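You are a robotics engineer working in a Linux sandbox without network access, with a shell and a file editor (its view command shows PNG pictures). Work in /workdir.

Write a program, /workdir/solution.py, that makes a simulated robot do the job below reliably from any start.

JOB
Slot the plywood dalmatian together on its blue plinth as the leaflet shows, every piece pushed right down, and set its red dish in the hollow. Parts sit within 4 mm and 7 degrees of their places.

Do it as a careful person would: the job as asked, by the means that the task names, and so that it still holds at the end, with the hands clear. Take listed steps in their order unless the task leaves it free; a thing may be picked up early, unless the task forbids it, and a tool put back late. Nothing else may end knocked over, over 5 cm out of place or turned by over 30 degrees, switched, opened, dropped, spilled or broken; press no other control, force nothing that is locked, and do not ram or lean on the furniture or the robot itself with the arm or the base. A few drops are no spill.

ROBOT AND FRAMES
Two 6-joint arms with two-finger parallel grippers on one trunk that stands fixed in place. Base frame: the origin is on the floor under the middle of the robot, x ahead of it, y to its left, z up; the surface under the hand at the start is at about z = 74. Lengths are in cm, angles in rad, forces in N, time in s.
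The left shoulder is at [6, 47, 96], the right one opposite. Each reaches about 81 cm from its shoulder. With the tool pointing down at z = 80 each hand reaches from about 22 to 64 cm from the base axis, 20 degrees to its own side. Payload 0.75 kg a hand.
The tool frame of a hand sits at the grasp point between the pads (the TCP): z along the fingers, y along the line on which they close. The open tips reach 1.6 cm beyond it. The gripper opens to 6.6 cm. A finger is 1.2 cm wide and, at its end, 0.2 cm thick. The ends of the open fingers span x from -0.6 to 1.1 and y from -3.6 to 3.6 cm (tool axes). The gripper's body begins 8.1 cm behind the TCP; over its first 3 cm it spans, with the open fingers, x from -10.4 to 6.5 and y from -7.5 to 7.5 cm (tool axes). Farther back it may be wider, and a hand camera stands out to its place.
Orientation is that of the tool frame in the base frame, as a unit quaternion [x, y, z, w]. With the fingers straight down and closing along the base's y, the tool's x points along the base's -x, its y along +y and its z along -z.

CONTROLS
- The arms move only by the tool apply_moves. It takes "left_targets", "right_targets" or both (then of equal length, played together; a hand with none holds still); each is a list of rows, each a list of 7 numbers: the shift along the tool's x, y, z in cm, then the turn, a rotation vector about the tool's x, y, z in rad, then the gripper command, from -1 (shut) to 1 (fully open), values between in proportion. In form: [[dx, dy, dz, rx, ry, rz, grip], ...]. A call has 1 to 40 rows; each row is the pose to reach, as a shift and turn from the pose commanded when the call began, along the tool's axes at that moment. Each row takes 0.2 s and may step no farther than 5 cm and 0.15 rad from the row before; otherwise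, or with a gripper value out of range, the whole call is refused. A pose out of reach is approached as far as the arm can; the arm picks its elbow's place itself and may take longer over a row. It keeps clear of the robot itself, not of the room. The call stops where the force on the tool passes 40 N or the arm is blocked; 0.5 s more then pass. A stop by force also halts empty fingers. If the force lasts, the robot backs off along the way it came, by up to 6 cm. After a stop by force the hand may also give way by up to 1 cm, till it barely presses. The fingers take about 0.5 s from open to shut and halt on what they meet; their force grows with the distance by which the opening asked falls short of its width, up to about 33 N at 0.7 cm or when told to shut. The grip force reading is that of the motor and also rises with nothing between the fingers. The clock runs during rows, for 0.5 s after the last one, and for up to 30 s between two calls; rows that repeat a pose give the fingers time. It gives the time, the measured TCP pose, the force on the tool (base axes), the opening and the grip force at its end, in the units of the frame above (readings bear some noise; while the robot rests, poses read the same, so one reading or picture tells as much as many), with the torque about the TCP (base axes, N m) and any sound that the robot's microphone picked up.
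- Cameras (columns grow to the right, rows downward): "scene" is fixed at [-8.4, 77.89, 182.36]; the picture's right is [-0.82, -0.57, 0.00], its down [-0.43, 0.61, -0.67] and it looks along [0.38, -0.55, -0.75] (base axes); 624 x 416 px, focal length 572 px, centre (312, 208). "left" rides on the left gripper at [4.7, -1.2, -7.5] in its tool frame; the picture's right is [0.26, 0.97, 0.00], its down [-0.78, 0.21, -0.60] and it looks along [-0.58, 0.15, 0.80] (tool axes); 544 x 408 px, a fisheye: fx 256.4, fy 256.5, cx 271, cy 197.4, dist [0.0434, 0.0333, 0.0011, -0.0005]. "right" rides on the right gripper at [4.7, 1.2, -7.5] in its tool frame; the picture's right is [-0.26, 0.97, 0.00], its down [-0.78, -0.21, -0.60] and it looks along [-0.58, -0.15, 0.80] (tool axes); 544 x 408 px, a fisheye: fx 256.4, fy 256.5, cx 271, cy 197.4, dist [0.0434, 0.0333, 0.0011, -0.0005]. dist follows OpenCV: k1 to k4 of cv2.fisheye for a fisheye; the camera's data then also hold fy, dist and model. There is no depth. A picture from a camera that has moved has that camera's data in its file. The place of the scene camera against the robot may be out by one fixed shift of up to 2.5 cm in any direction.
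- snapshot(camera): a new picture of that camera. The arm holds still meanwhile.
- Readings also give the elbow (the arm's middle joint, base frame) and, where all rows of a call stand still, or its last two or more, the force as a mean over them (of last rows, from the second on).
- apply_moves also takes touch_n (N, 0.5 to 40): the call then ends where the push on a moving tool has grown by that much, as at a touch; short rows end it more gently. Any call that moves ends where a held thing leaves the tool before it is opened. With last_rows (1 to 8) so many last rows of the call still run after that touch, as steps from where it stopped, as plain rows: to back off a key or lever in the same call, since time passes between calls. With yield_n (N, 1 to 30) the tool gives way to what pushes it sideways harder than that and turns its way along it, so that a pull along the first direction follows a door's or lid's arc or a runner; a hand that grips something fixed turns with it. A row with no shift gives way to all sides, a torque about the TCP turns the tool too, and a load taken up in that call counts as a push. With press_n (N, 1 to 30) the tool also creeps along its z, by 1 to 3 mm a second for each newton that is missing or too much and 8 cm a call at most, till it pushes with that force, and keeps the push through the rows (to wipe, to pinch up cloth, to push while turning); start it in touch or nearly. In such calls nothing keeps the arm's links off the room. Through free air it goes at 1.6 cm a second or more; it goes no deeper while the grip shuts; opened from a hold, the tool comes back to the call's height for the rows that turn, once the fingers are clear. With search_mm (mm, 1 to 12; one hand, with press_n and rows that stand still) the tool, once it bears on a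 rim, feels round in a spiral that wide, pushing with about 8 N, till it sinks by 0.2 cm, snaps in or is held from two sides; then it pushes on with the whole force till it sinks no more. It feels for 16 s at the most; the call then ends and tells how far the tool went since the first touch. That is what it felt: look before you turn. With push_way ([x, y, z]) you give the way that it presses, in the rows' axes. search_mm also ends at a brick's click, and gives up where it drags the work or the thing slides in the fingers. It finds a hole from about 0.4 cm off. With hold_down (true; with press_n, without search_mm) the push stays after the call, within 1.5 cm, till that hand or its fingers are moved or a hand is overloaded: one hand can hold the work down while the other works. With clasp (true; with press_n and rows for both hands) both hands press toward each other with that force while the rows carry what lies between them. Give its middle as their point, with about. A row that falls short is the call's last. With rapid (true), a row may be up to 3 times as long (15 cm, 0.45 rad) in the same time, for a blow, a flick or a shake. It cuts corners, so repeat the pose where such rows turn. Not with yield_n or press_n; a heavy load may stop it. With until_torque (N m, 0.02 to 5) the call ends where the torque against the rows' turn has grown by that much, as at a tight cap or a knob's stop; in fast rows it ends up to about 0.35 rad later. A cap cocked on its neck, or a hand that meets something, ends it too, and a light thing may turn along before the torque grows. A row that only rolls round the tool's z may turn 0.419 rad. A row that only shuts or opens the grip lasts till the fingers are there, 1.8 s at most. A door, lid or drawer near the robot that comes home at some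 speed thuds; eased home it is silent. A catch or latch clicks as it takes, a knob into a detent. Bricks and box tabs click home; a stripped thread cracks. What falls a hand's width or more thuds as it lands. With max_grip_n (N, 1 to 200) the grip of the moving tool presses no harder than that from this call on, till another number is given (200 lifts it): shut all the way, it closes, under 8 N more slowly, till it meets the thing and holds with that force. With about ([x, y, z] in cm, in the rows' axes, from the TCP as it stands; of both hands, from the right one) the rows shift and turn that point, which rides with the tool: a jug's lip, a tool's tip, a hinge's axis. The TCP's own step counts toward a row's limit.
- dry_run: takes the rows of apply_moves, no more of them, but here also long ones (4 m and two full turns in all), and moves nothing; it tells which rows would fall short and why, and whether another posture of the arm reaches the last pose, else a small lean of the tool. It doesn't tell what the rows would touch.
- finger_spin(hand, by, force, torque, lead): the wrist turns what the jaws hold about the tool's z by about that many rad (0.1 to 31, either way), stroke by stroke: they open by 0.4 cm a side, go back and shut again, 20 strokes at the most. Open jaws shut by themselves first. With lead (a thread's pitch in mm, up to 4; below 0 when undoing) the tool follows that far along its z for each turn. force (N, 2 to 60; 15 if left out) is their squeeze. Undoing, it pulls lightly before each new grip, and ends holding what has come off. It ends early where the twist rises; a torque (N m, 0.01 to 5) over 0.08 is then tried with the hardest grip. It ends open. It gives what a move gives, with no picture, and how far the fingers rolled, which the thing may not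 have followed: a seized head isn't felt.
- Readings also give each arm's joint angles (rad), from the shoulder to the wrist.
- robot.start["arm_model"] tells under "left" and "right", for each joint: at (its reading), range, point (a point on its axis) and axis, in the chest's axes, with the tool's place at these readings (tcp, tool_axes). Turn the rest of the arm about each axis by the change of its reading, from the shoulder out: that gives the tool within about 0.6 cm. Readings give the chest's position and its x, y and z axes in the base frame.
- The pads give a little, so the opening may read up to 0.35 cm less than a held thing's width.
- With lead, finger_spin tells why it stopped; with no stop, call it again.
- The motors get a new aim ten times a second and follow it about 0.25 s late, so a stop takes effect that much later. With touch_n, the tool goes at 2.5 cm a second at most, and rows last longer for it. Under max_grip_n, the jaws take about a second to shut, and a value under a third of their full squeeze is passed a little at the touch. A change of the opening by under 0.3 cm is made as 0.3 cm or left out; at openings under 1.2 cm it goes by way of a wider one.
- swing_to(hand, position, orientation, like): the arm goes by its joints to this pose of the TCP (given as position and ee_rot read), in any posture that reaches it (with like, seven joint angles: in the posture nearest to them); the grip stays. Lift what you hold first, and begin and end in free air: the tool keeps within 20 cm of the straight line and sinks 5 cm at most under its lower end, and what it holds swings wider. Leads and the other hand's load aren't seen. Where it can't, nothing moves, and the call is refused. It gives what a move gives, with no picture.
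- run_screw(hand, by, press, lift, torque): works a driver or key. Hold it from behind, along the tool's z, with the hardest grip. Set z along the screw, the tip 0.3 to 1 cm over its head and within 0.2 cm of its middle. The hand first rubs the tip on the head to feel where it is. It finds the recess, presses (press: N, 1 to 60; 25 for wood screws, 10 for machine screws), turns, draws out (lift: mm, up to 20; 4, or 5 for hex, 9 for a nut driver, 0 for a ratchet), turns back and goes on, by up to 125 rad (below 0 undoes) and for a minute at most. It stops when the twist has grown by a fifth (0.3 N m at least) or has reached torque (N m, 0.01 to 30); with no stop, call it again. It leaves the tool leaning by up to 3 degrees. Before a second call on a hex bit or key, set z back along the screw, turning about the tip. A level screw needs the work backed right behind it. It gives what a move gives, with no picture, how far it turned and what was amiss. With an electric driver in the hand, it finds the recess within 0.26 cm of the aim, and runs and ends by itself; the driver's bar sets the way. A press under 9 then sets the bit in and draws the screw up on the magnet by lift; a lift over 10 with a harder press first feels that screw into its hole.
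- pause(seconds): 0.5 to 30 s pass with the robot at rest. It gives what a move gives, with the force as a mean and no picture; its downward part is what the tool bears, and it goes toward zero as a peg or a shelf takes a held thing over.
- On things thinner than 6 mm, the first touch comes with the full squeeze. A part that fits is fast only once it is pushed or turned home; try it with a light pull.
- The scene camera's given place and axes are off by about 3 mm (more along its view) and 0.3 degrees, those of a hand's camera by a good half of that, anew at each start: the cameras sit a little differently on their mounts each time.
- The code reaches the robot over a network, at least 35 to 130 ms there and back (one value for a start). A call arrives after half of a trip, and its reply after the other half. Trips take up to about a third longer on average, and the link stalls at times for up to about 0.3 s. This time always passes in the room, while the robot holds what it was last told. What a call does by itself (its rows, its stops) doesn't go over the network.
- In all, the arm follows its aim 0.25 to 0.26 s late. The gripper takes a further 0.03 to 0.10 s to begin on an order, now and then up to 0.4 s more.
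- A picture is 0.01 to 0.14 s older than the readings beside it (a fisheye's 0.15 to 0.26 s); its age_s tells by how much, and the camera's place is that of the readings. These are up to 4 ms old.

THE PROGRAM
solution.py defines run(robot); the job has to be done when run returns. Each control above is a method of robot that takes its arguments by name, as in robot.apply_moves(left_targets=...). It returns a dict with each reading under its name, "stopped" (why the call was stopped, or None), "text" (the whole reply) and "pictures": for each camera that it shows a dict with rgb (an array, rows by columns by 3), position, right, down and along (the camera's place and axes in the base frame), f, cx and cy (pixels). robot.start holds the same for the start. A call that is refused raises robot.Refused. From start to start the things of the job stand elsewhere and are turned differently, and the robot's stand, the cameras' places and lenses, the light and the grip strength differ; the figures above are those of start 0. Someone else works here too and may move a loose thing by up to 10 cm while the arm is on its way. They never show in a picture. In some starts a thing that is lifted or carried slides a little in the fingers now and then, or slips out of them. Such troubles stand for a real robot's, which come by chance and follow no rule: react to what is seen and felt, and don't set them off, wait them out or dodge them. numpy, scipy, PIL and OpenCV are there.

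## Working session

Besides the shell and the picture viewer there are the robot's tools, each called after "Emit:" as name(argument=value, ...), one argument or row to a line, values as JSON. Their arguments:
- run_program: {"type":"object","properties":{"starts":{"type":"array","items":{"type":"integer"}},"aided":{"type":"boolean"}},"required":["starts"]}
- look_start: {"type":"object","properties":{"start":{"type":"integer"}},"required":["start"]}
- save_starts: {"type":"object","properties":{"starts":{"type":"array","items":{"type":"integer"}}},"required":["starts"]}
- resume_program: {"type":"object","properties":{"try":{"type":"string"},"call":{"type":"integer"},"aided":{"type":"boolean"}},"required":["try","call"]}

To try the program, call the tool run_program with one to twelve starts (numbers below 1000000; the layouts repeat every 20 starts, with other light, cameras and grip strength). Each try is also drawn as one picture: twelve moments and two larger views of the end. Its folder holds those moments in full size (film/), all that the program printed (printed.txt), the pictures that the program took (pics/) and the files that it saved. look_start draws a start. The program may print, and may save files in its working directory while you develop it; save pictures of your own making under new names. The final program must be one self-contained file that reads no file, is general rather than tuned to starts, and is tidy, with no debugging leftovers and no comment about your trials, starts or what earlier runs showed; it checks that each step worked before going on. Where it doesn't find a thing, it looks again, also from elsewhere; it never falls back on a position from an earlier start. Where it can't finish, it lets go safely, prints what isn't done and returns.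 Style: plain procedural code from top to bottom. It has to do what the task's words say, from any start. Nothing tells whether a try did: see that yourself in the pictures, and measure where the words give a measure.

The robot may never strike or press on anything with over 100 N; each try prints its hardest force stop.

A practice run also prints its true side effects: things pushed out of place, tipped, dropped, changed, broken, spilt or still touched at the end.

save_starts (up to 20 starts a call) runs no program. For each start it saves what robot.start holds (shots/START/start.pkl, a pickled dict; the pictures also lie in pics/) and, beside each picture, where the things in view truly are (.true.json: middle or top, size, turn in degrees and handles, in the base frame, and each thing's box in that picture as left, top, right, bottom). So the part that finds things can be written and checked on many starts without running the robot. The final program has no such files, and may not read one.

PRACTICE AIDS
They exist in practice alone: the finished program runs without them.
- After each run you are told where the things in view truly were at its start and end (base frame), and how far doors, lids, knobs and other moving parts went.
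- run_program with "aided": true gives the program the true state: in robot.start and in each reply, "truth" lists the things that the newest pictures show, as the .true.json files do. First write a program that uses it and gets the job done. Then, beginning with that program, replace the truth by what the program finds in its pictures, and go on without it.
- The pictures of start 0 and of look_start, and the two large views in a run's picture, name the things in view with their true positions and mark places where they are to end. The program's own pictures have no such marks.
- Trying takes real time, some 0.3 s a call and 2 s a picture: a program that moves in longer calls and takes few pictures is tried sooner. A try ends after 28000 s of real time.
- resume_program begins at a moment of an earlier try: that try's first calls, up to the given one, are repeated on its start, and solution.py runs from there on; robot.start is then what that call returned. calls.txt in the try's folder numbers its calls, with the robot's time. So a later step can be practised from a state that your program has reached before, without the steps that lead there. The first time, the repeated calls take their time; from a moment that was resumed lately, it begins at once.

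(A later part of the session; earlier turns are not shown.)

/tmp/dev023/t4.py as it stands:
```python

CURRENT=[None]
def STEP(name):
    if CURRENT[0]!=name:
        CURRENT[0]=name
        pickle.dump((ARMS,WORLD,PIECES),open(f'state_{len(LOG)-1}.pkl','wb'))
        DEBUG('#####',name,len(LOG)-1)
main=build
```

```bash
cd /workdir && wc -l dev/p*.py dev/t4.py dev/tlog.py && cat dev/mk.sh && cat dev/p0_head.py dev/p1_vision.py
```

```text
    11 dev/p0_head.py
   356 dev/p1_vision.py
    76 dev/p2_arm.py
   177 dev/p3_parts.py
   111 dev/p4_motion.py
   250 dev/p5_world.py
   245 dev/p6_plan.py
   213 dev/p7_push.py
   591 dev/p8_build.py
    17 dev/pushes.py
     8 dev/t4.py
    41 dev/tlog.py
  2096 total
cd /workdir/dev; cat p0_head.py p1_vision.py p2_arm.py p3_parts.py p4_motion.py p5_world.py p6_plan.py $(ls p7_*.py 2>/dev/null) p8_build.py tlog.py $1 > ../solution.py; python3 -m py_compile ../solution.py
import cv2
import numpy as np
from scipy import ndimage, sparse
from scipy.spatial.transform import Rotation as Rot

TABLE_Z = 74.0
EDGE_NOISE = 1.2
BLOOM = 0.45
HANDS = ('left', 'right')
ARMS, WORLD, PIECES, PLAN = {}, {}, {}, {}

# ---------------------------------------------------------------- geometry

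def turn(axis, degrees):
    return Rot.from_euler(axis, degrees, degrees=True).as_matrix()


def pose(position=(0, 0, 0), rotation=np.eye(3)):
    T = np.eye(4)
    T[:3, :3], T[:3, 3] = rotation, position
    return T


def inv(T):
    return pose(-T[:3, :3].T @ T[:3, 3], T[:3, :3].T)


def apply(T, points):
    return np.asarray(points, float) @ T[:3, :3].T + T[:3, 3]


def nudge(d):
    """The pose of a shift d[:3] and a rotation vector d[3:]."""
    return pose(d[:3], Rot.from_rotvec(d[3:]).as_matrix())


def gap(A, B):
    """Shift and rotation vector from pose A to pose B, in A's axes."""
    D = inv(A) @ B
    return np.r_[D[:3, 3], Rot.from_matrix(D[:3, :3]).as_rotvec()]


def unit(v):
    return v / np.maximum(np.linalg.norm(v, axis=-1, keepdims=True), 1e-9)


def spread(cm, degrees):
    return np.r_[np.ones(3) * cm, np.radians(np.ones(3) * degrees)]


# ---------------------------------------------------------------- shapes

COLOURS = {
    'unknown': (90, 90, 90), 'mat': (68, 112, 95), 'blue': (90, 145, 215), 'blue side': (42, 85, 135),
    'blue slot': (30, 50, 85), 'hollow': (70, 115, 175), 'wood': (190, 145, 92), 'wood side': (125, 85, 45),
    'wood slot': (60, 42, 28), 'white': (145, 141, 134), 'cut': (88, 65, 50), 'spot': (38, 36, 36),
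    'red': (130, 34, 30), 'stud': (150, 105, 35), 'black': (38, 34, 34), 'tan': (120, 92, 50),
    'dish rim': (175, 52, 48), 'dish': (110, 18, 16)}
LABEL = {name: k for k, name in enumerate(COLOURS)}
TONE_AXES = np.array([(1, 1, 1), (1, 0, -1), (1, -2, 1)]).T / np.sqrt([3, 2, 6]) * (0.75, 1.5, 1.5)
SHARPNESS = (0.75, 0.45, 0.45)


def tone(rgb):
    """Brightness and two hues on a log scale. Brightness, which shadows change, counts less."""
    return (np.log(rgb + 25.0) @ TONE_AXES).astype(np.float32)


LOG_COLOURS = tone(np.array(list(COLOURS.values())))


def circle(u, v, radius, n=20):
    a = np.arange(n) * 2 * np.pi / n
    return np.c_[u + radius * np.cos(a), v + radius * np.sin(a)]


def rectangle(u, v, width, height):
    return np.array([(-1, -1), (1, -1), (1, 1), (-1, 1)]) * (width / 2, height / 2) + (u, v)


def along_outline(outline, step):
    """Points spaced along a closed outline, with its direction at each."""
    points, ways = [], []
    for a, b in zip(outline, np.roll(outline, -1, 0)):
        n = max(1, round(np.linalg.norm(b - a) / step))
        points += [a + (b - a) * (k + 0.5) / n for k in range(n)]
        ways += [unit(b - a)] * n
    return np.array(points), np.array(ways)


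def make_shape(outline, thick, face, side, marks=(), step=0.15, faces=2):
    """A slab: an outline in (u, v), thick along w, with coloured marks. A symmetric one looks alike from behind."""
    outline = np.array(outline, float)
    low, high = outline.min(0), outline.max(0)
    flip = -1 if np.allclose(np.sort(outline[:, 0]), np.sort(-outline[:, 0])) else 1
    cell = 0.02
    chart = np.zeros(np.ceil((high - low)[::-1] / cell).astype(int) + 2, np.uint8)
    points, ways = [], []
    for line, label, pitch in [(outline, face, step)] + [(m, name, min(step, 0.2)) for m, name in marks]:
        inside = chart > 0
        cv2.fillPoly(chart, [np.round((line - low) / cell * 8).astype(np.int32)], LABEL[label], shift=3)
        if line is not outline:
            chart[~inside] = 0
        p, t = along_outline(line, pitch)
        for w, sense in [(thick / 2, 1), (-thick / 2, flip)][:faces]:
            points.append(np.c_[p * (sense, 1), np.full(len(p), w)])
            ways.append(np.c_[t * (sense, 1), np.zeros(len(p))])
    return {'outline': outline, 'low': np.r_[low, -thick / 2], 'high': np.r_[high, thick / 2], 'cell': cell,
            'chart': chart, 'flip': flip, 'side': LABEL[side], 'points': np.concatenate(points),
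            'ways': np.concatenate(ways)}


def cast(origin, rays, bodies):
    """Distance, colour label and body number of what each ray meets first."""
    far = np.minimum((TABLE_Z - origin[2]) / np.minimum(rays[:, 2], -1e-6), 500)
    x = origin[0] + far * rays[:, 0]
    label = LABEL['mat'] * ((far < 500) & (x > WORLD['front'] + 0.7) & (x < WORLD['back']))
    owner = np.full(len(rays), -1)
    slabs = [(number, slab, T @ pose((0, 0, w))) for number, (shape, T) in enumerate(bodies)
             for slab, w in [(shape, 0)] + shape.get('feet', [])]
    for number, shape, T in slabs:
        o, d = apply(inv(T), origin), rays @ T[:3, :3]
        d = np.where(np.abs(d) < 1e-9, 1e-9, d)
        a, b = (shape['low'] - o) / d, (shape['high'] - o) / d
        first, last = np.minimum(a, b), np.maximum(a, b)
        k = np.nonzero((first.max(1) < last.min(1)) & (last.min(1) > 0) & (first.max(1) < far))[0]
        if not len(k):
            continue
        d, t0, t1 = d[k], first[k, 2], last[k, 2]
        on_face = (o[:2] + t0[:, None] * d[:, :2]) * (shape['flip'] if o[2] < 0 else 1, 1)
        cell = np.round((on_face - shape['low'][:2]) / shape['cell'])
        within = (cell >= 0).all(1) & (cell < shape['chart'].shape[::-1]).all(1) & (t0 > 0)
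        cell = np.where(within[:, None], cell, 0).astype(int)
        met = np.where(within, shape['chart'][cell[:, 1], cell[:, 0]], 0)
        t = np.where(met > 0, t0, np.inf)
        m = np.nonzero(met == 0)[0]
        if len(m):
            start = shape['outline'] - o[:2]
            edge = np.roll(start, -1, 0) - start
            cross = d[m, :1] * edge[:, 1] - d[m, 1:2] * edge[:, 0] + 1e-12
            s = (start[:, 0] * edge[:, 1] - start[:, 1] * edge[:, 0]) / cross
            f = (start[:, 0] * d[m, 1:2] - start[:, 1] * d[m, :1]) / cross
            good = (f >= 0) & (f <= 1) & (s > np.maximum(t0[m, None], 0)) & (s < t1[m, None])
            t[m], met[m] = np.where(good, s, np.inf).min(1), shape['side']
        nearer = t < far[k]
        k = k[nearer]
        far[k], label[k], owner[k] = t[nearer], met[nearer], number
    return far, label, owner


# ---------------------------------------------------------------- cameras

def fisheye(lens, angle):
    """How far from the picture's centre, in focal lengths, a ray at this angle lands."""
    return angle * np.polyval(np.r_[lens['dist'][::-1], 1], np.minimum(angle * angle, 2.5))


def to_pixels(lens, X):
    """Pixels of points given in the camera's axes."""
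    r = np.maximum(np.hypot(X[..., 0], X[..., 1]), 1e-9)
    t = np.arctan2(r, X[..., 2])
    scale = fisheye(lens, t) / r
    return np.stack([lens['cx'] + lens['f'] * scale * X[..., 0], lens['cy'] + lens['fy'] * scale * X[..., 1]], -1)


def to_rays(lens, pixels):
    """Unit rays in the camera's axes through these pixels."""
    q = (pixels - (lens['cx'], lens['cy'])) / (lens['f'], lens['fy'])
    r = np.maximum(np.linalg.norm(q, axis=-1), 1e-9)
    angles = np.linspace(0, 1.5, 600)
    t = np.interp(r, fisheye(lens, angles), angles)
    return np.concatenate([q * (np.sin(t) / r)[..., None], np.cos(t)[..., None]], -1)


def camera_pose(picture):
    axes = np.array([picture['right'], picture['down'], picture['along']], float).T
    return pose(picture['position'], Rot.from_matrix(axes).as_matrix())


FINGER_HULLS = [
    np.array([(0.85, 0, 1.7), (0.85, 0.2, 1.7), (0.05, 0, 1.7), (0.05, 0.2, 1.7), (2.1, 0.2, -3.5), (2.1, 2.0, -3.5),
              (-2.7, 0.4, -5.5), (-2.7, 2.5, -5.5)]),
    np.array([(x, y, z) for x, z in [(2.6, -5.7), (2.75, -4.7), (2.2, -3.75), (1.2, -3.4), (-2.7, -5.5), (-2.7, -8)]
              for y in (0.2, 2.7)] + [(1.6, 0.2, -8), (1.6, 3.6, -8)])]


def free_pixels(picture, mount, opening):
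    """Where the picture shows the room: not its rim, nor the hand's own fingers."""
    v, u = np.indices(picture['rgb'].shape[:2])
    free = (np.hypot(u - picture['cx'], v - picture['cy']) < 288) & (v > 3) & (v < 376) & (u > 3) & (u < u.max() - 3)
    fingers = np.zeros(free.shape, np.uint8)
    for side in (-1, 1):
        for hull in FINGER_HULLS:
            P = apply(inv(mount), hull * (1, side, 1) + (0, side * opening / 2, 0))
            P = ((P[:, None] + P[None]) / 2).reshape(-1, 3)
            cv2.fillConvexPoly(fingers, cv2.convexHull(to_pixels(picture, P).astype(np.int32)), 1)
    return free & (cv2.dilate(fingers, np.ones((11, 11), np.uint8)) == 0)


# ---------------------------------------------------------------- fitting shapes to a picture

def read_at(image, pixels):
    p = pixels.astype(np.float32)
    return cv2.remap(image, p[..., 0], p[..., 1], cv2.INTER_LINEAR, borderMode=cv2.BORDER_REPLICATE)


def edge_points(shape, T, eye):
    """A body's edge points, in its own axes and in the room, and their directions. Some depend on the eye's place."""
    u, v = (shape['outline'] - apply(inv(T), eye)[:2]).T
    facing = u * np.roll(v, -1) > v * np.roll(u, -1)
    across = [(*corner, w * shape['high'][2]) for corner in shape['outline'][facing != np.roll(facing, 1)]
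              for w in (-0.6, -0.2, 0.2, 0.6)]
    points = np.r_[shape['points'], np.reshape(across, (-1, 3))]
    return points, apply(T, points), np.r_[shape['ways'], np.tile((0, 0, 1), (len(across), 1))] @ T[:3, :3].T


def seen_edges(view, camera, bodies, wanted):
    """The edge points of the wanted bodies that the camera should see, with the step in colour across each."""
    lens, back = view['picture'], inv(camera)
    parts = [edge_points(*bodies[k], camera[:3, 3]) for k in wanted]
    local, world, way = (np.concatenate(column) for column in zip(*parts))
    owner = np.repeat(wanted, [len(part[0]) for part in parts])
    pixel = to_pixels(lens, apply(back, world))
    tangent = (to_pixels(lens, apply(back, world + 0.01 * way)) - pixel) * 100
    at = np.clip(np.round(pixel).astype(int), 0, np.array(view['free'].shape[::-1]) - 1)
    k = np.nonzero(view['free'][at[:, 1], at[:, 0]])[0]
    sight = world[k] - camera[:3, 3]
    k = k[cast(camera[:3, 3], unit(sight), bodies)[0] > np.linalg.norm(sight, axis=1) - 0.06]
    heading = (np.arctan2(tangent[k, 1], tangent[k, 0]) // 0.8).astype(int) + 4
    k = k[np.unique(((at[k, 0] // 2) * 1000 + at[k, 1] // 2) * 10 + heading, return_index=True)[1]]
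    normal = unit(tangent[k])[:, ::-1] * (1, -1)
    across = pixel[k, None] + normal[:, None] * np.array([-1.3, 1.3, -2.8, 2.8])[:, None]
    rays = to_rays(lens, across.reshape(-1, 2)) @ camera[:3, :3].T
    label = cast(camera[:3, 3], rays, bodies)[1].reshape(-1, 4)
    sides = LOG_COLOURS[label[:, :2]]
    step = (sides[:, 1] - sides[:, 0]) * SHARPNESS
    size = np.linalg.norm(step, axis=1)
    scatter = np.array([0.33, 0.085, 0.05]) ** 2 + (0.4 * step) ** 2 + (np.abs(sides).max(1) * (0, 0.13, 0.13)) ** 2
    worth = np.minimum(size / 0.45, 1) ** 2 * 0.4 ** (label[:, :2] != label[:, 2:]).sum(1)
    edges = {'local': local[k], 'owner': owner[k], 'normal': normal, 'step': step, 'scatter': scatter, 'worth': worth}
    return {key: values[(size > 0.17) & (label > 0).all(1)] for key, values in edges.items()}


def edge_motion(view, camera, bodies, edges, loose):
    """Pixels of the edge points, and how they move as the camera and each loose body are nudged."""
    X = np.zeros((len(edges['owner']), 3))
    J = np.zeros((len(X), 3, 6 + 6 * len(loose)))
    for k in np.unique(edges['owner']):
        m = edges['owner'] == k
        X[m] = apply(inv(camera) @ bodies[k][1], edges['local'][m])
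    for column, (frame, members) in enumerate([(view['pivot'], None)] + loose):
        m = np.ones(len(X), bool) if members is None else np.isin(edges['owner'], members)
        F = frame if members is None else inv(camera) @ frame
        block = np.zeros((m.sum(), 3, 6))
        block[:, :, :3] = F[:3, :3]
        block[:, :, 3:] = np.cross(F[:3, :3].T[None], (X[m] - F[:3, 3])[:, None]).transpose(0, 2, 1)
        J[m, :, 6 * column:6 * column + 6] = -block if members is None else block
    pixel = to_pixels(view['picture'], X)
    D = np.stack([(to_pixels(view['picture'], X + 1e-3 * e) - pixel) * 1e3 for e in np.eye(3)], -1)
    return pixel, D @ J


def muted(step):
    """A step in colour with its brightness capped, as a face in the light may be far brighter than usual."""
    return np.concatenate([0.8 * np.tanh(step[..., :1] / 0.8), step[..., 1:]], -1)


def match_edges(view, pixel, edges, reach):
    """How far along its normal each edge point finds its edge in the picture, and how clear that edge is."""
    s = np.arange(-np.ceil(reach) - 2, np.ceil(reach) + 2.1, 0.5)
    normal = edges['normal']
    line = pixel[:, None] + normal[:, None] * s[:, None]
    side = normal[:, None, ::-1] * (0.8, -0.8)
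    profile = (read_at(view['log'], line + side) + read_at(view['log'], line - side)) / 2
    change = profile[:, 4:] - profile[:, :-4]
    s = s[2:-2]
    unlike = ((muted(change) - muted(edges['step'][:, None])) ** 2 / edges['scatter'][:, None]).sum(2)
    size = np.linalg.norm(change, axis=2)
    clear = np.clip(size / 0.12 - 0.4, 0, 1) * np.minimum(3 * np.exp(-unlike / 2), 1)
    clear *= read_at(view['free'].astype(np.float32), line[:, 2:-2]) > 0.5
    peak = (size[:, 1:-1] >= size[:, :-2]) & (size[:, 1:-1] > size[:, 2:])
    score = peak * (clear * np.tanh(size / 0.3) * np.exp(-0.5 * (s / (0.8 * reach)) ** 2))[:, 1:-1]
    k, n = score.argmax(1) + 1, np.arange(len(pixel))
    a, b, c = size[n, k - 1], size[n, k], size[n, k + 1]
    shift = s[k] + 0.25 * np.clip((a - c) / np.minimum(a - 2 * b + c, -1e-6), -1, 1)
    shift += BLOOM * change[n, k, 0] * np.abs(change[n, k, 0])
    return shift, clear[n, k] * (score.max(1) > 0)


def coarse_search(view, pixel, motion, edges, sigma):
    """The nudge within about sigma that lays the edge points best on edges of the picture."""
    rng = np.random.default_rng(0)
    k = rng.permutation(len(pixel))[:350]
    pixel, motion = pixel[k], motion[k]
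    template = (edges['normal'][k, :, None] * unit(edges['step'][k])[:, None]).reshape(-1, 6).astype(np.float32)
    size = np.linalg.norm(edges['step'][k], axis=1)
    mean, root = np.zeros(len(sigma)), np.diag(sigma)
    rows, columns = view['free'].shape
    for _ in range(9):
        wobble = np.sqrt(np.mean(np.sum((motion @ root) ** 2, axis=(1, 2))))
        if wobble < 1.2:
            break
        blur = float(np.clip(wobble / 5, 1.0, 5.0))
        soft = cv2.GaussianBlur(view['log'], (0, 0), blur)
        slope = np.concatenate([np.gradient(soft, axis=1), np.gradient(soft, axis=0)], 2) * (2.5 * blur + 1)
        slope *= view['free'][..., None]
        tries = mean + rng.standard_normal((1200, len(sigma))) @ root.T
        at = np.round(pixel + np.einsum('nij,kj->kni', motion, tries)).astype(int)
        found = slope[np.clip(at[..., 1], 0, rows - 1), np.clip(at[..., 0], 0, columns - 1)]
        score = np.tanh(np.einsum('knc,nc->kn', found, template) / (1.1 * size)).mean(1)
        score -= 0.002 * ((tries / sigma) ** 2).sum(1)
        best = tries[np.argsort(-score)[:30]]
        mean = best[:10].mean(0)
        root = np.linalg.cholesky(0.8 * np.cov(best.T) + 0.15 * root @ root.T)
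    return mean


def fit(view, camera, camera_sigma, bodies, wanted, loose=(), search=True):
    """Moves the camera and the loose groups of bodies until the wanted bodies' edges lie on the picture's.

    bodies: (shape, pose) pairs. loose: (frame, body numbers, sigma) for each group that may be off as one.
    Gives the camera, the bodies, each body's count of edge points and of those found, and the remaining doubt.
    """
    sigma = np.concatenate([camera_sigma] + [group[2] for group in loose]) + 1e-6
    x = np.zeros(len(sigma))

    def placed():
        moved, frames = list(bodies), []
        for n, (frame, members, _) in reversed(list(enumerate(loose))):
            shift = frame @ nudge(x[6 * n + 6:6 * n + 12]) @ inv(frame)
            frames = [(shift @ f if set(m) <= set(members) else f, m) for f, m in frames]
            frames.insert(0, (shift @ frame, members))
            for k in members:
                moved[k] = (moved[k][0], shift @ moved[k][1])
        return camera @ view['pivot'] @ nudge(x[:6]) @ inv(view['pivot']), moved, frames

    result = {'camera': camera, 'bodies': list(bodies), 'doubt': np.diag(sigma ** 2), 'hits': np.zeros(len(bodies)),
              'count': np.zeros(len(bodies))}
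    for stage, reach in enumerate([0] * search + [6, 4, 3, 2.5, 2, 2, 1.5, 1.5]):
        now, moved, frames = placed()
        if stage in (0, 1, 3, 6):
            edges = seen_edges(view, now, moved, wanted)
        if len(edges['owner']) < 12:
            return result
        pixel, motion = edge_motion(view, now, moved, edges, frames)
        if reach == 0:
            x += coarse_search(view, pixel, motion, edges, sigma)
            continue
        shift, clear = match_edges(view, pixel, edges, reach)
        A = np.einsum('ni,nij->nj', edges['normal'], motion)
        step = np.zeros(len(x))
        for _ in range(4):
            weight = clear / (1 + ((shift - A @ step) / (0.25 * reach)) ** 2) ** 2 / EDGE_NOISE ** 2
            H = A.T @ (A * weight[:, None]) + np.diag(sigma ** -2)
            step = np.linalg.solve(H, A.T @ (weight * shift) - x / sigma ** 2)
        x += step
    now, moved, _ = placed()
    hit = (clear > 0.3) & (np.abs(shift - A @ step) < 1.1)
    count = np.bincount(edges['owner'], edges['worth'], len(bodies))
    result.update(pixel=pixel, hit=hit)  # DEBUG
    return dict(result, camera=now, bodies=moved, count=count, doubt=np.linalg.inv(H),
                hits=np.bincount(edges['owner'], hit * edges['worth'], len(bodies)))


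def make_view(picture, mount, opening):
    smooth = cv2.GaussianBlur(picture['rgb'].astype(np.float32), (0, 0), 0.5)
    return {'picture': picture, 'log': tone(smooth), 'free': free_pixels(picture, mount, opening), 'pivot': inv(mount)}
```

```bash
cd /workdir && cat dev/p2_arm.py dev/p3_parts.py dev/p4_motion.py
```

```text
# ---------------------------------------------------------------- arm kinematics

SHOULDER = {'left': np.array([6.0, 47.0, 96.0]), 'right': np.array([6.0, -47.0, 96.0])}
SENSE = {'left': -1.0, 'right': 1.0}
UPPER_ARM = np.array([5.95, 0.0, 30.0])
UPPER_LENGTH = np.linalg.norm(UPPER_ARM)
FOREARM = 30.0
HAND = 19.98
GREATEST_LEAN = 1.37
DOWN = np.diag([-1.0, 1.0, -1.0])
HAND_BALLS = np.array([(4.8, 0, -8, 1.2)] + [(x, side * y, z, radius) for side in (1, -1) for x, y, z, radius in [
    (0, 3.9, -1.7, 1.3), (0, 3.4, -4.7, 2.7), (0, 4.2, -8.5, 3.3), (-7.9, 2.6, -10.2, 2.2)]])


def chain(hand, q):
    """The tool's pose at these six joint angles, with each joint's point and axis."""
    R, p = np.eye(3), SHOULDER[hand]
    points, axes = [], []
    for angle, axis, link in zip(q, 'zyyzyz', [0, UPPER_ARM, (0, 0, FOREARM), 0, 0, (0, 0, HAND)]):
        way = np.array([0.0, 1.0, 0.0]) if axis == 'y' else np.array([0.0, 0.0, SENSE[hand]])
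        points.append(p)
        axes.append(R @ way)
        R = R @ Rot.from_rotvec(way * angle).as_matrix()
        p = p + R @ (np.zeros(3) + link)
    return pose(p, R), np.array(points), np.array(axes)


def wrist_of(hand, T):
    """The wrist's place from the shoulder, for one pose of the tool or many."""
    return T[..., :3, 3] - HAND * T[..., :3, 2] - SHOULDER[hand]


def spare_stretch(hand, T):
    """How much farther the wrist could go, with the upper arm leaning no more than it may."""
    x, y, z = np.moveaxis(wrist_of(hand, T), -1, 0)
    out = np.hypot(x, y)
    lean = np.minimum(np.arctan2(out, z), GREATEST_LEAN)
    return FOREARM - np.hypot(out - UPPER_LENGTH * np.sin(lean), z - UPPER_LENGTH * np.cos(lean))


def off_body(T):
    """The hand's distance from the robot's platform and from the feet of its arms."""
    x, y, z = np.moveaxis(T[..., :3, :] @ np.c_[HAND_BALLS[:, :3], np.ones(len(HAND_BALLS))].T, -2, 0)
    platform = np.maximum(x - 17.8, 0) ** 2 + np.maximum(z - 82.6, 0) ** 2
    feet = np.maximum(np.hypot(x - 6, np.abs(y) - 47) - 9.5, 0) ** 2 + np.maximum(z - 104, 0) ** 2
    return (np.sqrt(np.minimum(platform, feet)) - HAND_BALLS[:, 3]).min(-1)


def spare_room(hand, T):
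    return np.minimum(spare_stretch(hand, T), 4 * (off_body(T) - 1.2))


def joints_for(hand, T):
    """Joint angles with the elbow up; a pose too far off gives those of the straight arm."""
    x, y, z = np.moveaxis(wrist_of(hand, T), -1, 0)
    offset = np.arctan2(UPPER_ARM[0], UPPER_ARM[2])
    cosine = (x * x + y * y + z * z - UPPER_LENGTH ** 2 - FOREARM ** 2) / (2 * UPPER_LENGTH * FOREARM)
    bend, swing = np.arccos(np.clip(cosine, -1, 1)), np.arctan2(y, x)
    lift = np.arctan2(np.hypot(x, y), z) - np.arctan2(FOREARM * np.sin(bend), UPPER_LENGTH + FOREARM * np.cos(bend))
    a, b, c = np.moveaxis(T[..., :3, :3], (-2, -1), (0, 1))
    a, b = np.cos(swing) * a + np.sin(swing) * b, np.cos(swing) * b - np.sin(swing) * a
    a, c = np.cos(lift + bend) * a - np.sin(lift + bend) * c, np.cos(lift + bend) * c + np.sin(lift + bend) * a
    s = SENSE[hand]
    return np.stack([s * swing, lift - offset, bend + offset, s * np.arctan2(b[2], a[2]),
                     np.arccos(np.clip(c[2], -1, 1)), s * np.arctan2(c[1], -c[0])], -1)


def leaning(position, bearing, tilt):
    """A tool pose that points down, with the camera toward the bearing and the wrist tilted that way (degrees)."""
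    return pose(position, turn('z', bearing - 180) @ turn('y', -tilt) @ DOWN)


def bearing_of(way):
    return np.degrees(np.arctan2(way[1], way[0]))


# ---------------------------------------------------------------- the kit

def pairs(text):
    return [tuple(float(x) for x in pair.split(',')) for pair in text.split()]


def mirrored(text):
    """A symmetric outline from its right half."""
    half = pairs(text)
    return half + [(-u, v) for u, v in reversed(half) if u > 0]


def slot(u, mouth, floor):
    """A chamfered slot in an outline that runs anticlockwise."""
    s = np.sign(floor - mouth)
    return [(u - 0.36 * s, mouth), (u - 0.215 * s, mouth + 0.28 * s), (u - 0.215 * s, floor),
            (u + 0.215 * s, floor), (u + 0.215 * s, mouth + 0.28 * s), (u + 0.36 * s, mouth)]


def spots(text, colour='spot'):
    """Ellipses, each given by its middle, its two radii and the angle of the first."""
    return [(circle(0, 0, 1) * (a, b) @ turn('z', angle)[:2, :2].T + (u, v), colour)
            for u, v, a, b, angle in pairs(text)]


def plywood(outline, face='white', marks=()):
    return make_shape(outline, 0.4, face, 'cut', marks)


def dish_shape():
    """A round slab with the rim drawn on it, over a slightly wider foot."""
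    top = make_shape(circle(0, 0, 2.15, 32), 2.4, 'dish rim', 'dish', [(circle(0, 0, 1.85, 32), 'dish')], faces=1)
    foot = make_shape(circle(0, 0, 2.28, 32), 0.8, 'dish', 'dish', faces=1)
    return dict(top, feet=[(foot, -0.8)], points=np.r_[top['points'], foot['points'] - (0, 0, 1.6)],
                ways=np.r_[top['ways'], foot['ways']])


SHAPES = {
    'front legs': plywood(mirrored(
        '.95,6.75 1.12,6.65 1.2,6.45 1.2,2.25 .96,1.97 .9,1.83 .9,1.15 1.25,1.15 1.25,.31 1.45,0 2.44,0 2.65,.31 '
        '2.65,1.15 3,1.15 3,1.75 2.86,2.04 2.6,2.28 2.6,7.5 2.7,8 2.7,9.62 2.64,10 2.37,10.5 1.96,10.81 1.41,10.95 '
        '.36,10.95 .215,10.67 .215,9.15'),
        marks=spots('1.9,3.57,.28,.34,166 -1.89,5.15,.33,.39,12 1.69,7.75,.33,.39,122 -1.5,9.13,.42,.49,105')),
    'hind legs': plywood(mirrored(
        '.41,6.75 .61,6.56 .77,5.94 1.06,5.38 1.34,5.09 1.7,4.78 1.7,2.3 1.4,2.01 1.3,1.85 1.3,1.15 1.7,1.15 1.7,.31 '
        '1.9,0 2.9,0 3.1,.31 3.1,1.15 3.5,1.15 3.5,1.74 3.42,1.97 3.28,2.11 2.9,2.3 2.9,5.63 3.06,6.07 3.22,6.73 '
        '3.29,7.57 3.23,8.38 3.02,9.14 2.71,9.73 2.21,10.19 2.09,10.47 1.95,10.66 1.66,10.87 1.31,10.95 .36,10.95 '
        '.215,10.67 .215,9.15'),
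        marks=spots('-2.29,3.75,.29,.34,101 2,6.75,.42,.49,9 -2,8.13,.5,.59,170 1.4,9.54,.33,.39,51')),
    'backbone': plywood(
        pairs('-11,6.4 -10.62,2.37 -9.45,0') + slot(-6, 0, 2) + slot(7.2, 0, 2) + pairs('10.8,0 10.98,2.85 10.78,3')
        + slot(9.4, 3, 1.6) + pairs('7.87,3 7.6,3.9 7.4,4')
        + [p for u in (5, 2.8, 0.6, -1.6, -3.8) for p in slot(u, 4, 2)] + pairs('-5.8,4 -6.54,6.2 -6.7,6.4')
        + slot(-8.4, 6.4, 5),
        marks=spots('-.54,1,.41,.49,63 3.86,1,.41,.49,175 8.35,1.22,.33,.38,129 -4.92,1.2,.41,.49,131 '
                    '-9.21,2,.5,.59,42 1.66,2.6,.33,.39,29 -2.73,2.8,.33,.39,99 6.06,2.82,.33,.39,138 '
                    '-7.42,4.4,.41,.49,97')),
    'large rib': plywood(mirrored(
        '.215,3 .215,.28 .36,0 1.19,0 1.63,.07 2.05,.24 2.35,.46 2.69,.9 2.86,1.35 2.9,1.66 2.9,4.2 2.86,4.63 '
        '2.68,5.14 2.4,5.49 2.05,5.77 1.61,5.95 1.21,6'),
        marks=spots('-1.49,1.61,.33,.39,106 1.8,2.41,.5,.59,144 -.2,4,.25,.29,45 -1.7,4.2,.55,.64,58 1.2,5,.38,.44,7')),
    'small rib': plywood(mirrored(
        '.215,1.8 .215,.28 .36,0 1.2,.02 1.56,.15 1.74,.29 1.99,.62 2.1,1 2.1,3.3 2.04,3.68 1.81,4.06 1.46,4.31 '
        '1.15,4.4'),
        marks=spots('-1.2,1.41,.37,.44,175 1.09,3.01,.46,.54,164 -.8,3.6,.25,.29,89')),
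    'collar': plywood(mirrored(
        '.215,1.2 .215,.28 .36,0 1.2,0 1.78,.17 2,.4 2.17,.72 2.3,1.2 2.3,3.93 2.15,4.49 1.98,4.75 1.71,4.96 1.3,5.1 '
        '.36,5.1 .215,4.82 .215,3.9'), 'red', spots('1.4,2.58,.3,.3,0 -1.4,2.58,.3,.3,0', 'stud')),
    'rump': plywood(mirrored(
        '.215,1.8 .215,.28 .36,0 1.72,0 2.19,.16 2.46,.42 2.59,.74 2.59,2.47 2.47,2.94 1.56,5.08 1.34,5.33 1.07,5.46 '
        '.73,5.5 .36,5.5 .215,5.22 .215,4.4'),
        marks=spots('1.59,1.02,.29,.34,99 -1.4,2.01,.5,.59,128 1.19,3.21,.33,.39,6')),
    'tail': plywood(
        pairs('-1.55,.15 -1.43,0') + slot(-0.47, 0, 1.25)
        + pairs('.95,0 1.09,.1 1.09,2 1.33,2.73 1.48,3.27 1.55,3.98 1.54,4.44 1.39,5.19 1.17,5.69 .77,6.38 .45,6.6 '
                '.24,6.59 .06,6.48 .02,6.27 .33,5.73 .52,5.25 .59,4.68 .5,3.98 .39,3.6 .15,3.1 -.31,2.5 -.63,2.2 '
                '-.93,2.01 -1.49,1.96 -1.55,1.78'),
        marks=spots('.63,3,.34,.4,73 1.04,4.58,.26,.3,166 .45,6.15,.42,.42,0')),
    'head': plywood(
        pairs('-3.83,4.43 -3.9,4.06 -3.89,3.27 -3.77,2.92 -3.51,2.66 -3.28,2.56 -2.9,2.53 -.95,2.53 -.62,2.32 -.49,2 '
              '-.49,0') + slot(1.92, 0, 1.4)
        + pairs('3.52,0 3.52,3.11 3.59,3.41 3.79,3.77 3.9,4.48 3.78,5.11 3.42,5.74 2.88,6.21 2.18,6.52')
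        + slot(1.53, 6.58, 5) + pairs('.5,6.51 -.2,6.2 -.66,5.83 -1.12,5.14 -1.31,4.94 -1.51,4.85')
        + slot(-2.27, 4.84, 4.34) + pairs('-3.21,4.84 -3.46,4.78 -3.69,4.62'),
        marks=spots('1.01,1.64,.42,.5,20 -.88,3.34,.21,.25,120 2.92,3.63,.42,.5,97 -3.6,4.26,.45,.5,153 .03,5.03,.32,.32,0')),
    'bone': plywood(mirrored(
        '.215,1.4 .215,1 .36,.75 1.6,.75 1.65,.3 1.9,.06 2.25,0 2.6,.1 2.9,.4 3,.78 2.9,1.15 2.7,1.45 2.9,1.75 3,2.12 '
        '2.9,2.5 2.6,2.8 2.25,2.9 1.9,2.84 1.65,2.6 1.6,2.15'), 'tan'),
    'ears': plywood(mirrored(
        '.215,1.95 .215,1.07 .36,.8 1.26,.8 1.4,.67 1.68,.26 2,.02 2.6,0 2.79,.11 3,.43 3.13,.87 3.19,1.43 3.13,2.11 '
        '2.98,2.77 2.65,3.49 2.35,3.85 2.06,4.06 1.7,4.1 1.43,4.04 1.14,4.1'), 'black'),
    'dish': dish_shape(),
    'plinth': make_shape(
        rectangle(0, 0, 30, 13), 2.8, 'blue', 'blue side',
        [(rectangle(u, side * v, 0.68, 1.68), 'blue slot') for u, v in ((-6.4, 1.95), (6.8, 2.4)) for side in (1, -1)]
        + [(circle(-11.17, -3.29, 2.35, 32), 'hollow')], 0.3),
    'rack': make_shape(rectangle(0, 0, 24, 21), 2.4, 'wood', 'wood side', step=0.3)}

UPRIGHT = turn('x', 90)

# Each rack's pieces, with their places (u, v) on it.
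RACKS = {
    'left rack': {'hind legs': (-7.2, 8.25), 'front legs': (1.0, 8.25), 'rump': (8.2, 8.25),
                  'large rib a': (-7.15, 0.75), 'small rib a': (0.85, 0.75), 'large rib b': (8.1, 0.75),
                  'ears': (-7.2, -6.75), 'large rib c': (1.05, -6.75), 'small rib b': (8.2, -6.75)},
    'right rack': {'backbone': (0.0, 8.25), 'head': (-6.2, 0.75), 'tail': (2.2, 0.75), 'collar': (8.45, 0.75),
                   'bone': (-6.25, -6.75), 'dish': (5.0, -5.8)}}


def kind_of(name):
    return name[:-2] if 'rib' in name else name.split()[-1] if 'rack' in name else name


def racked(rack, name):
    """A piece's pose on its rack."""
    u, v = RACKS[rack][name]
    return pose((u, v, 1.2)) if name == 'dish' else pose((u, v, 0), UPRIGHT)


# The leaflet's steps. For each piece: its place (u, z) on the plinth and the pieces that it slots into.
STEPS = {
    'dish': (-11.17, 2.0, ()),
    'front legs': (-6.4, 0.25, ()),
    'hind legs': (6.8, 0.25, ()),
    'backbone': (-0.4, 7.4, ('front legs', 'hind legs')),
    'large rib a': (-4.2, 6.4, ('backbone',)),
    'large rib b': (-2.0, 6.4, ('backbone',)),
    'large rib c': (0.2, 6.4, ('backbone',)),
    'small rib a': (2.4, 7.6, ('backbone',)),
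    'small rib b': (4.6, 7.6, ('backbone',)),
    'collar': (-8.8, 11.2, ('backbone',)),
    'rump': (9.0, 7.2, ('backbone',)),
    'tail': (9.47, 10.35, ('rump',)),
    'head': (-10.72, 13.7, ('collar',)),
    'bone': (-12.99, 16.64, ('head',)),
    'ears': (-9.19, 16.75, ('head',))}

# For each kind of piece: the points (u, v) that have to meet their slots, and the heights above its place at
# which it can catch on a rim: first where the two slots' mouths meet, then where a mouth meets a slot's floor.
JOINTS = {
    'dish': ([(2, 0), (0, 2), (-2, 0), (0, -2)], [0.6]), 'front legs': ([(-1.95, 0), (1.95, 0)], [1.15]),
    'hind legs': ([(-2.4, 0), (2.4, 0)], [1.15]), 'backbone': ([(-6, 2), (7.2, 2)], [3.8, 2.0]),
    'large rib': ([(0, 3)], [5.0, 3.0, 2.0]), 'small rib': ([(0, 1.8)], [3.8, 2.0]),
    'collar': ([(0, 1.2)], [2.6, 1.4]), 'rump': ([(0, 1.8)], [3.2, 1.8]), 'tail': ([(-0.47, 1.25)], [2.35, 1.25]),
    'head': ([(1.92, 1.4)], [2.6, 1.4]), 'bone': ([(0, 1.4)], [1.15, 0.65]), 'ears': ([(0, 1.95)], [2.73, 1.58])}
LENGTHWISE = ('backbone', 'tail', 'head')
HOLLOW_V = -3.29

# Where the fingertips go on each kind of piece: (u, v, the way along u that the wrist leans).
GRIPS = {
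    'front legs': [(0.3, 7.8, 1)], 'hind legs': [(0.3, 7.8, 1)], 'large rib': [(1.2, 4.05, 1)],
    'small rib': [(1.1, 2.6, 1)], 'collar': [(1.1, 2.7, 1)], 'rump': [(1.0, 3.1, 1)], 'ears': [(1.5, 1.7, 1)],
    'bone': [(2.0, 1.55, 1)], 'head': [(1.5, 3.7, -1), (2.1, 3.7, 1)], 'tail': [(1.2, 3.3, -1), (0.5, 3.3, 1)],
    'backbone': [(0.2, 1.65, -1), (-2.0, 1.65, -1), (-6.9, 4.0, -1), (-1.2, 1.65, 1), (3.2, 1.65, 1), (5.5, 1.65, 1)]}
FINGERTIP = np.array([0.45, 0.0, 1.65])


def seated(name, way=1):
    """A piece's pose on the plinth; a piece that stands across the dog may face either way."""
    u, z = STEPS[name][:2]
    if name == 'dish':
        return pose((u, HOLLOW_V, z), turn('z', way))
    return pose((u, 0, z), UPRIGHT if name in LENGTHWISE else turn('z', 90 * way) @ UPRIGHT)


def joint_points(name):
    return np.array([(u, v, 0) for u, v in JOINTS[kind_of(name)][0]])


def joint_frame(name):
    return pose(joint_points(name).mean(0))


def hand_for(name):
    return 'left' if name in RACKS['left rack'] else 'right'


# ---------------------------------------------------------------- moving the soft arms

FULL_OPENING = 6.6
FRICTION_LAG = np.array([5, 12, 5, 3, 3, 5]) * 1e-3
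LEAST_MOVE = np.array([1.5, 2, 2, 3, 3, 3]) * 1e-3
JOINT_NOISE = np.array([2, 2.5, 5, 3, 4, 3]) * 1e-3
STIFFNESS = np.array([63, 200, 200, 40, 70, 20]) * 100


def note_readings(reply):
    for hand in HANDS:
        arm = ARMS[hand]
        arm['read'] = pose(reply[hand + '_position'], Rot.from_quat(reply[hand + '_ee_rot']).as_matrix())
        arm['q'] = joints_for(hand, arm['read'])
        arm['opening'], arm['force'] = reply[hand + '_gripper_width'], reply[hand + '_force']


def start_arms(start):
    """Each joint rests off its command by a sag, and by a lag against the way it moved: 'trail' learns both."""
    for hand in HANDS:
        ARMS[hand] = {'grip': FULL_OPENING, 'trail': np.c_[np.zeros(6), FRICTION_LAG], 'residue': np.eye(4),
                      'trail doubt': np.tile(np.diag([8e-3, 2e-3]) ** 2, (6, 1, 1)), 'way': np.zeros(6),
                      'midplane': 0.0}
    note_readings(start)
    for arm in ARMS.values():
        arm['command'] = arm['q'].copy()


def learn_trail(arm, moved, travel):
    arm['trail doubt'] += np.diag([1.2e-2, 2e-3]) ** 2 * min(travel, 0.5) + np.diag([8e-4, 2e-4]) ** 2
    for j in np.nonzero(moved)[0]:
        h, P = np.array([1, -arm['way'][j]]), arm['trail doubt'][j]
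        gain = P @ h / (h @ P @ h + JOINT_NOISE[j] ** 2)
        arm['trail'][j] += gain * (arm['q'][j] - arm['command'][j] - h @ arm['trail'][j])
        P -= np.outer(gain, h @ P)
    arm['trail'][:, 1] = np.clip(arm['trail'][:, 1], 0.6 * FRICTION_LAG, 1.7 * FRICTION_LAG)


def forget_command(arm):
    """After a move that the robot ended in its own way, the command lies somewhere near the readings."""
    arm['command'], arm['trail'][:, 0] = arm['q'].copy(), 0
    arm['trail doubt'][:, 0, 0] += 12e-3 ** 2


def send(robot, hand, commands, **options):
    """Plays these joint commands, split into rows that are short enough. Tells whether they ran to their end."""
    arm = ARMS[hand]
    rows = [arm['command']]
    for q in commands:
        d = gap(chain(hand, rows[-1])[0], chain(hand, q)[0])
        n = int(max(np.linalg.norm(d[:3]) / 4, np.linalg.norm(d[3:]) / 0.12)) + 1
        rows += list(np.linspace(rows[-1], q, n + 1)[1:])
    grip = float(np.clip(2 * arm['grip'] / FULL_OPENING - 1, -1, 1))
    for first in range(1, len(rows), 40):
        base = chain(hand, arm['command'])[0]
        targets = [gap(base, chain(hand, q)[0]).tolist() + [grip] for q in rows[first:first + 40]]
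        reply = robot.apply_moves(**{hand + '_targets': targets}, **options)
        note_readings(reply)
        arm['command'] = rows[first:first + 40][-1]
        if reply['stopped'] or 'as far as' in reply['text']:
            forget_command(arm)
            return False
    return True


def follow(robot, hand, path, free=True, **options):
    """Moves the joints through these readings, leading each joint by its sag and lag."""
    arm = ARMS[hand]
    sag, lag = arm['trail'].T
    begin = last = arm['q']
    commands, slid = [arm['command']], np.zeros(6)
    for q in path:
        moves = np.abs(q - last) > LEAST_MOVE
        way = np.where(moves, np.sign(q - last), arm['way'])
        lead = np.where(moves, way * lag - sag, commands[-1] - last)
        if (way != arm['way']).any():
            commands.append(np.where(way != arm['way'], last + lead, commands[-1]))
        slid = np.where(way == arm['way'], slid, 0) + moves * np.abs(q - last)
        last, arm['way'] = np.where(moves, q, last), way
        commands.append(np.where(moves, q + lead, commands[-1]))
    arrived = send(robot, hand, commands[1:] + commands[-1:], **options)
    if arrived and free:
        slid = np.minimum(slid, np.abs(arm['q'] - begin) + 0.02 * (len(path) > 1))
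        learn_trail(arm, slid > 3e-3, np.abs(arm['q'] - begin)[:3].sum())
    return arrived


def shove(robot, hand, path):
    """Moves the joints through these readings against a load, adding what level force the fingertips need."""
    arm, force = ARMS[hand], np.zeros(2)
    sag, lag = arm['trail'].T
    for q in path + path[-1:] * 2:
        T, points, axes = chain(hand, q)
        lever = np.cross(axes, apply(T, FINGERTIP) - points)[:, :2]
        give = lever / STIFFNESS[:, None]
        arm['way'] = np.where(np.abs(q - arm['q']) > LEAST_MOVE, np.sign(q - arm['q']), arm['way'])
        command = q + arm['way'] * lag - sag + give @ force
        if not send(robot, hand, list(np.linspace(arm['command'], command, 4)[1:]) + [command]):
            return
        miss = apply(T, FINGERTIP) - apply(arm['read'], FINGERTIP)
        force += 0.8 * np.linalg.solve(lever.T @ give + 0.06 * np.eye(2), miss[:2])
        DEBUG('   shove', miss, force, FORCE(hand))
        if np.linalg.norm(force) > 24 or abs(miss[2]) > 1.1 or (q is path[-1] and np.linalg.norm(miss[:2]) < 0.3):
            return


def set_grip(robot, hand, opening, **options):
    ARMS[hand]['grip'] = opening
    send(robot, hand, [ARMS[hand]['command']], **options)
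```

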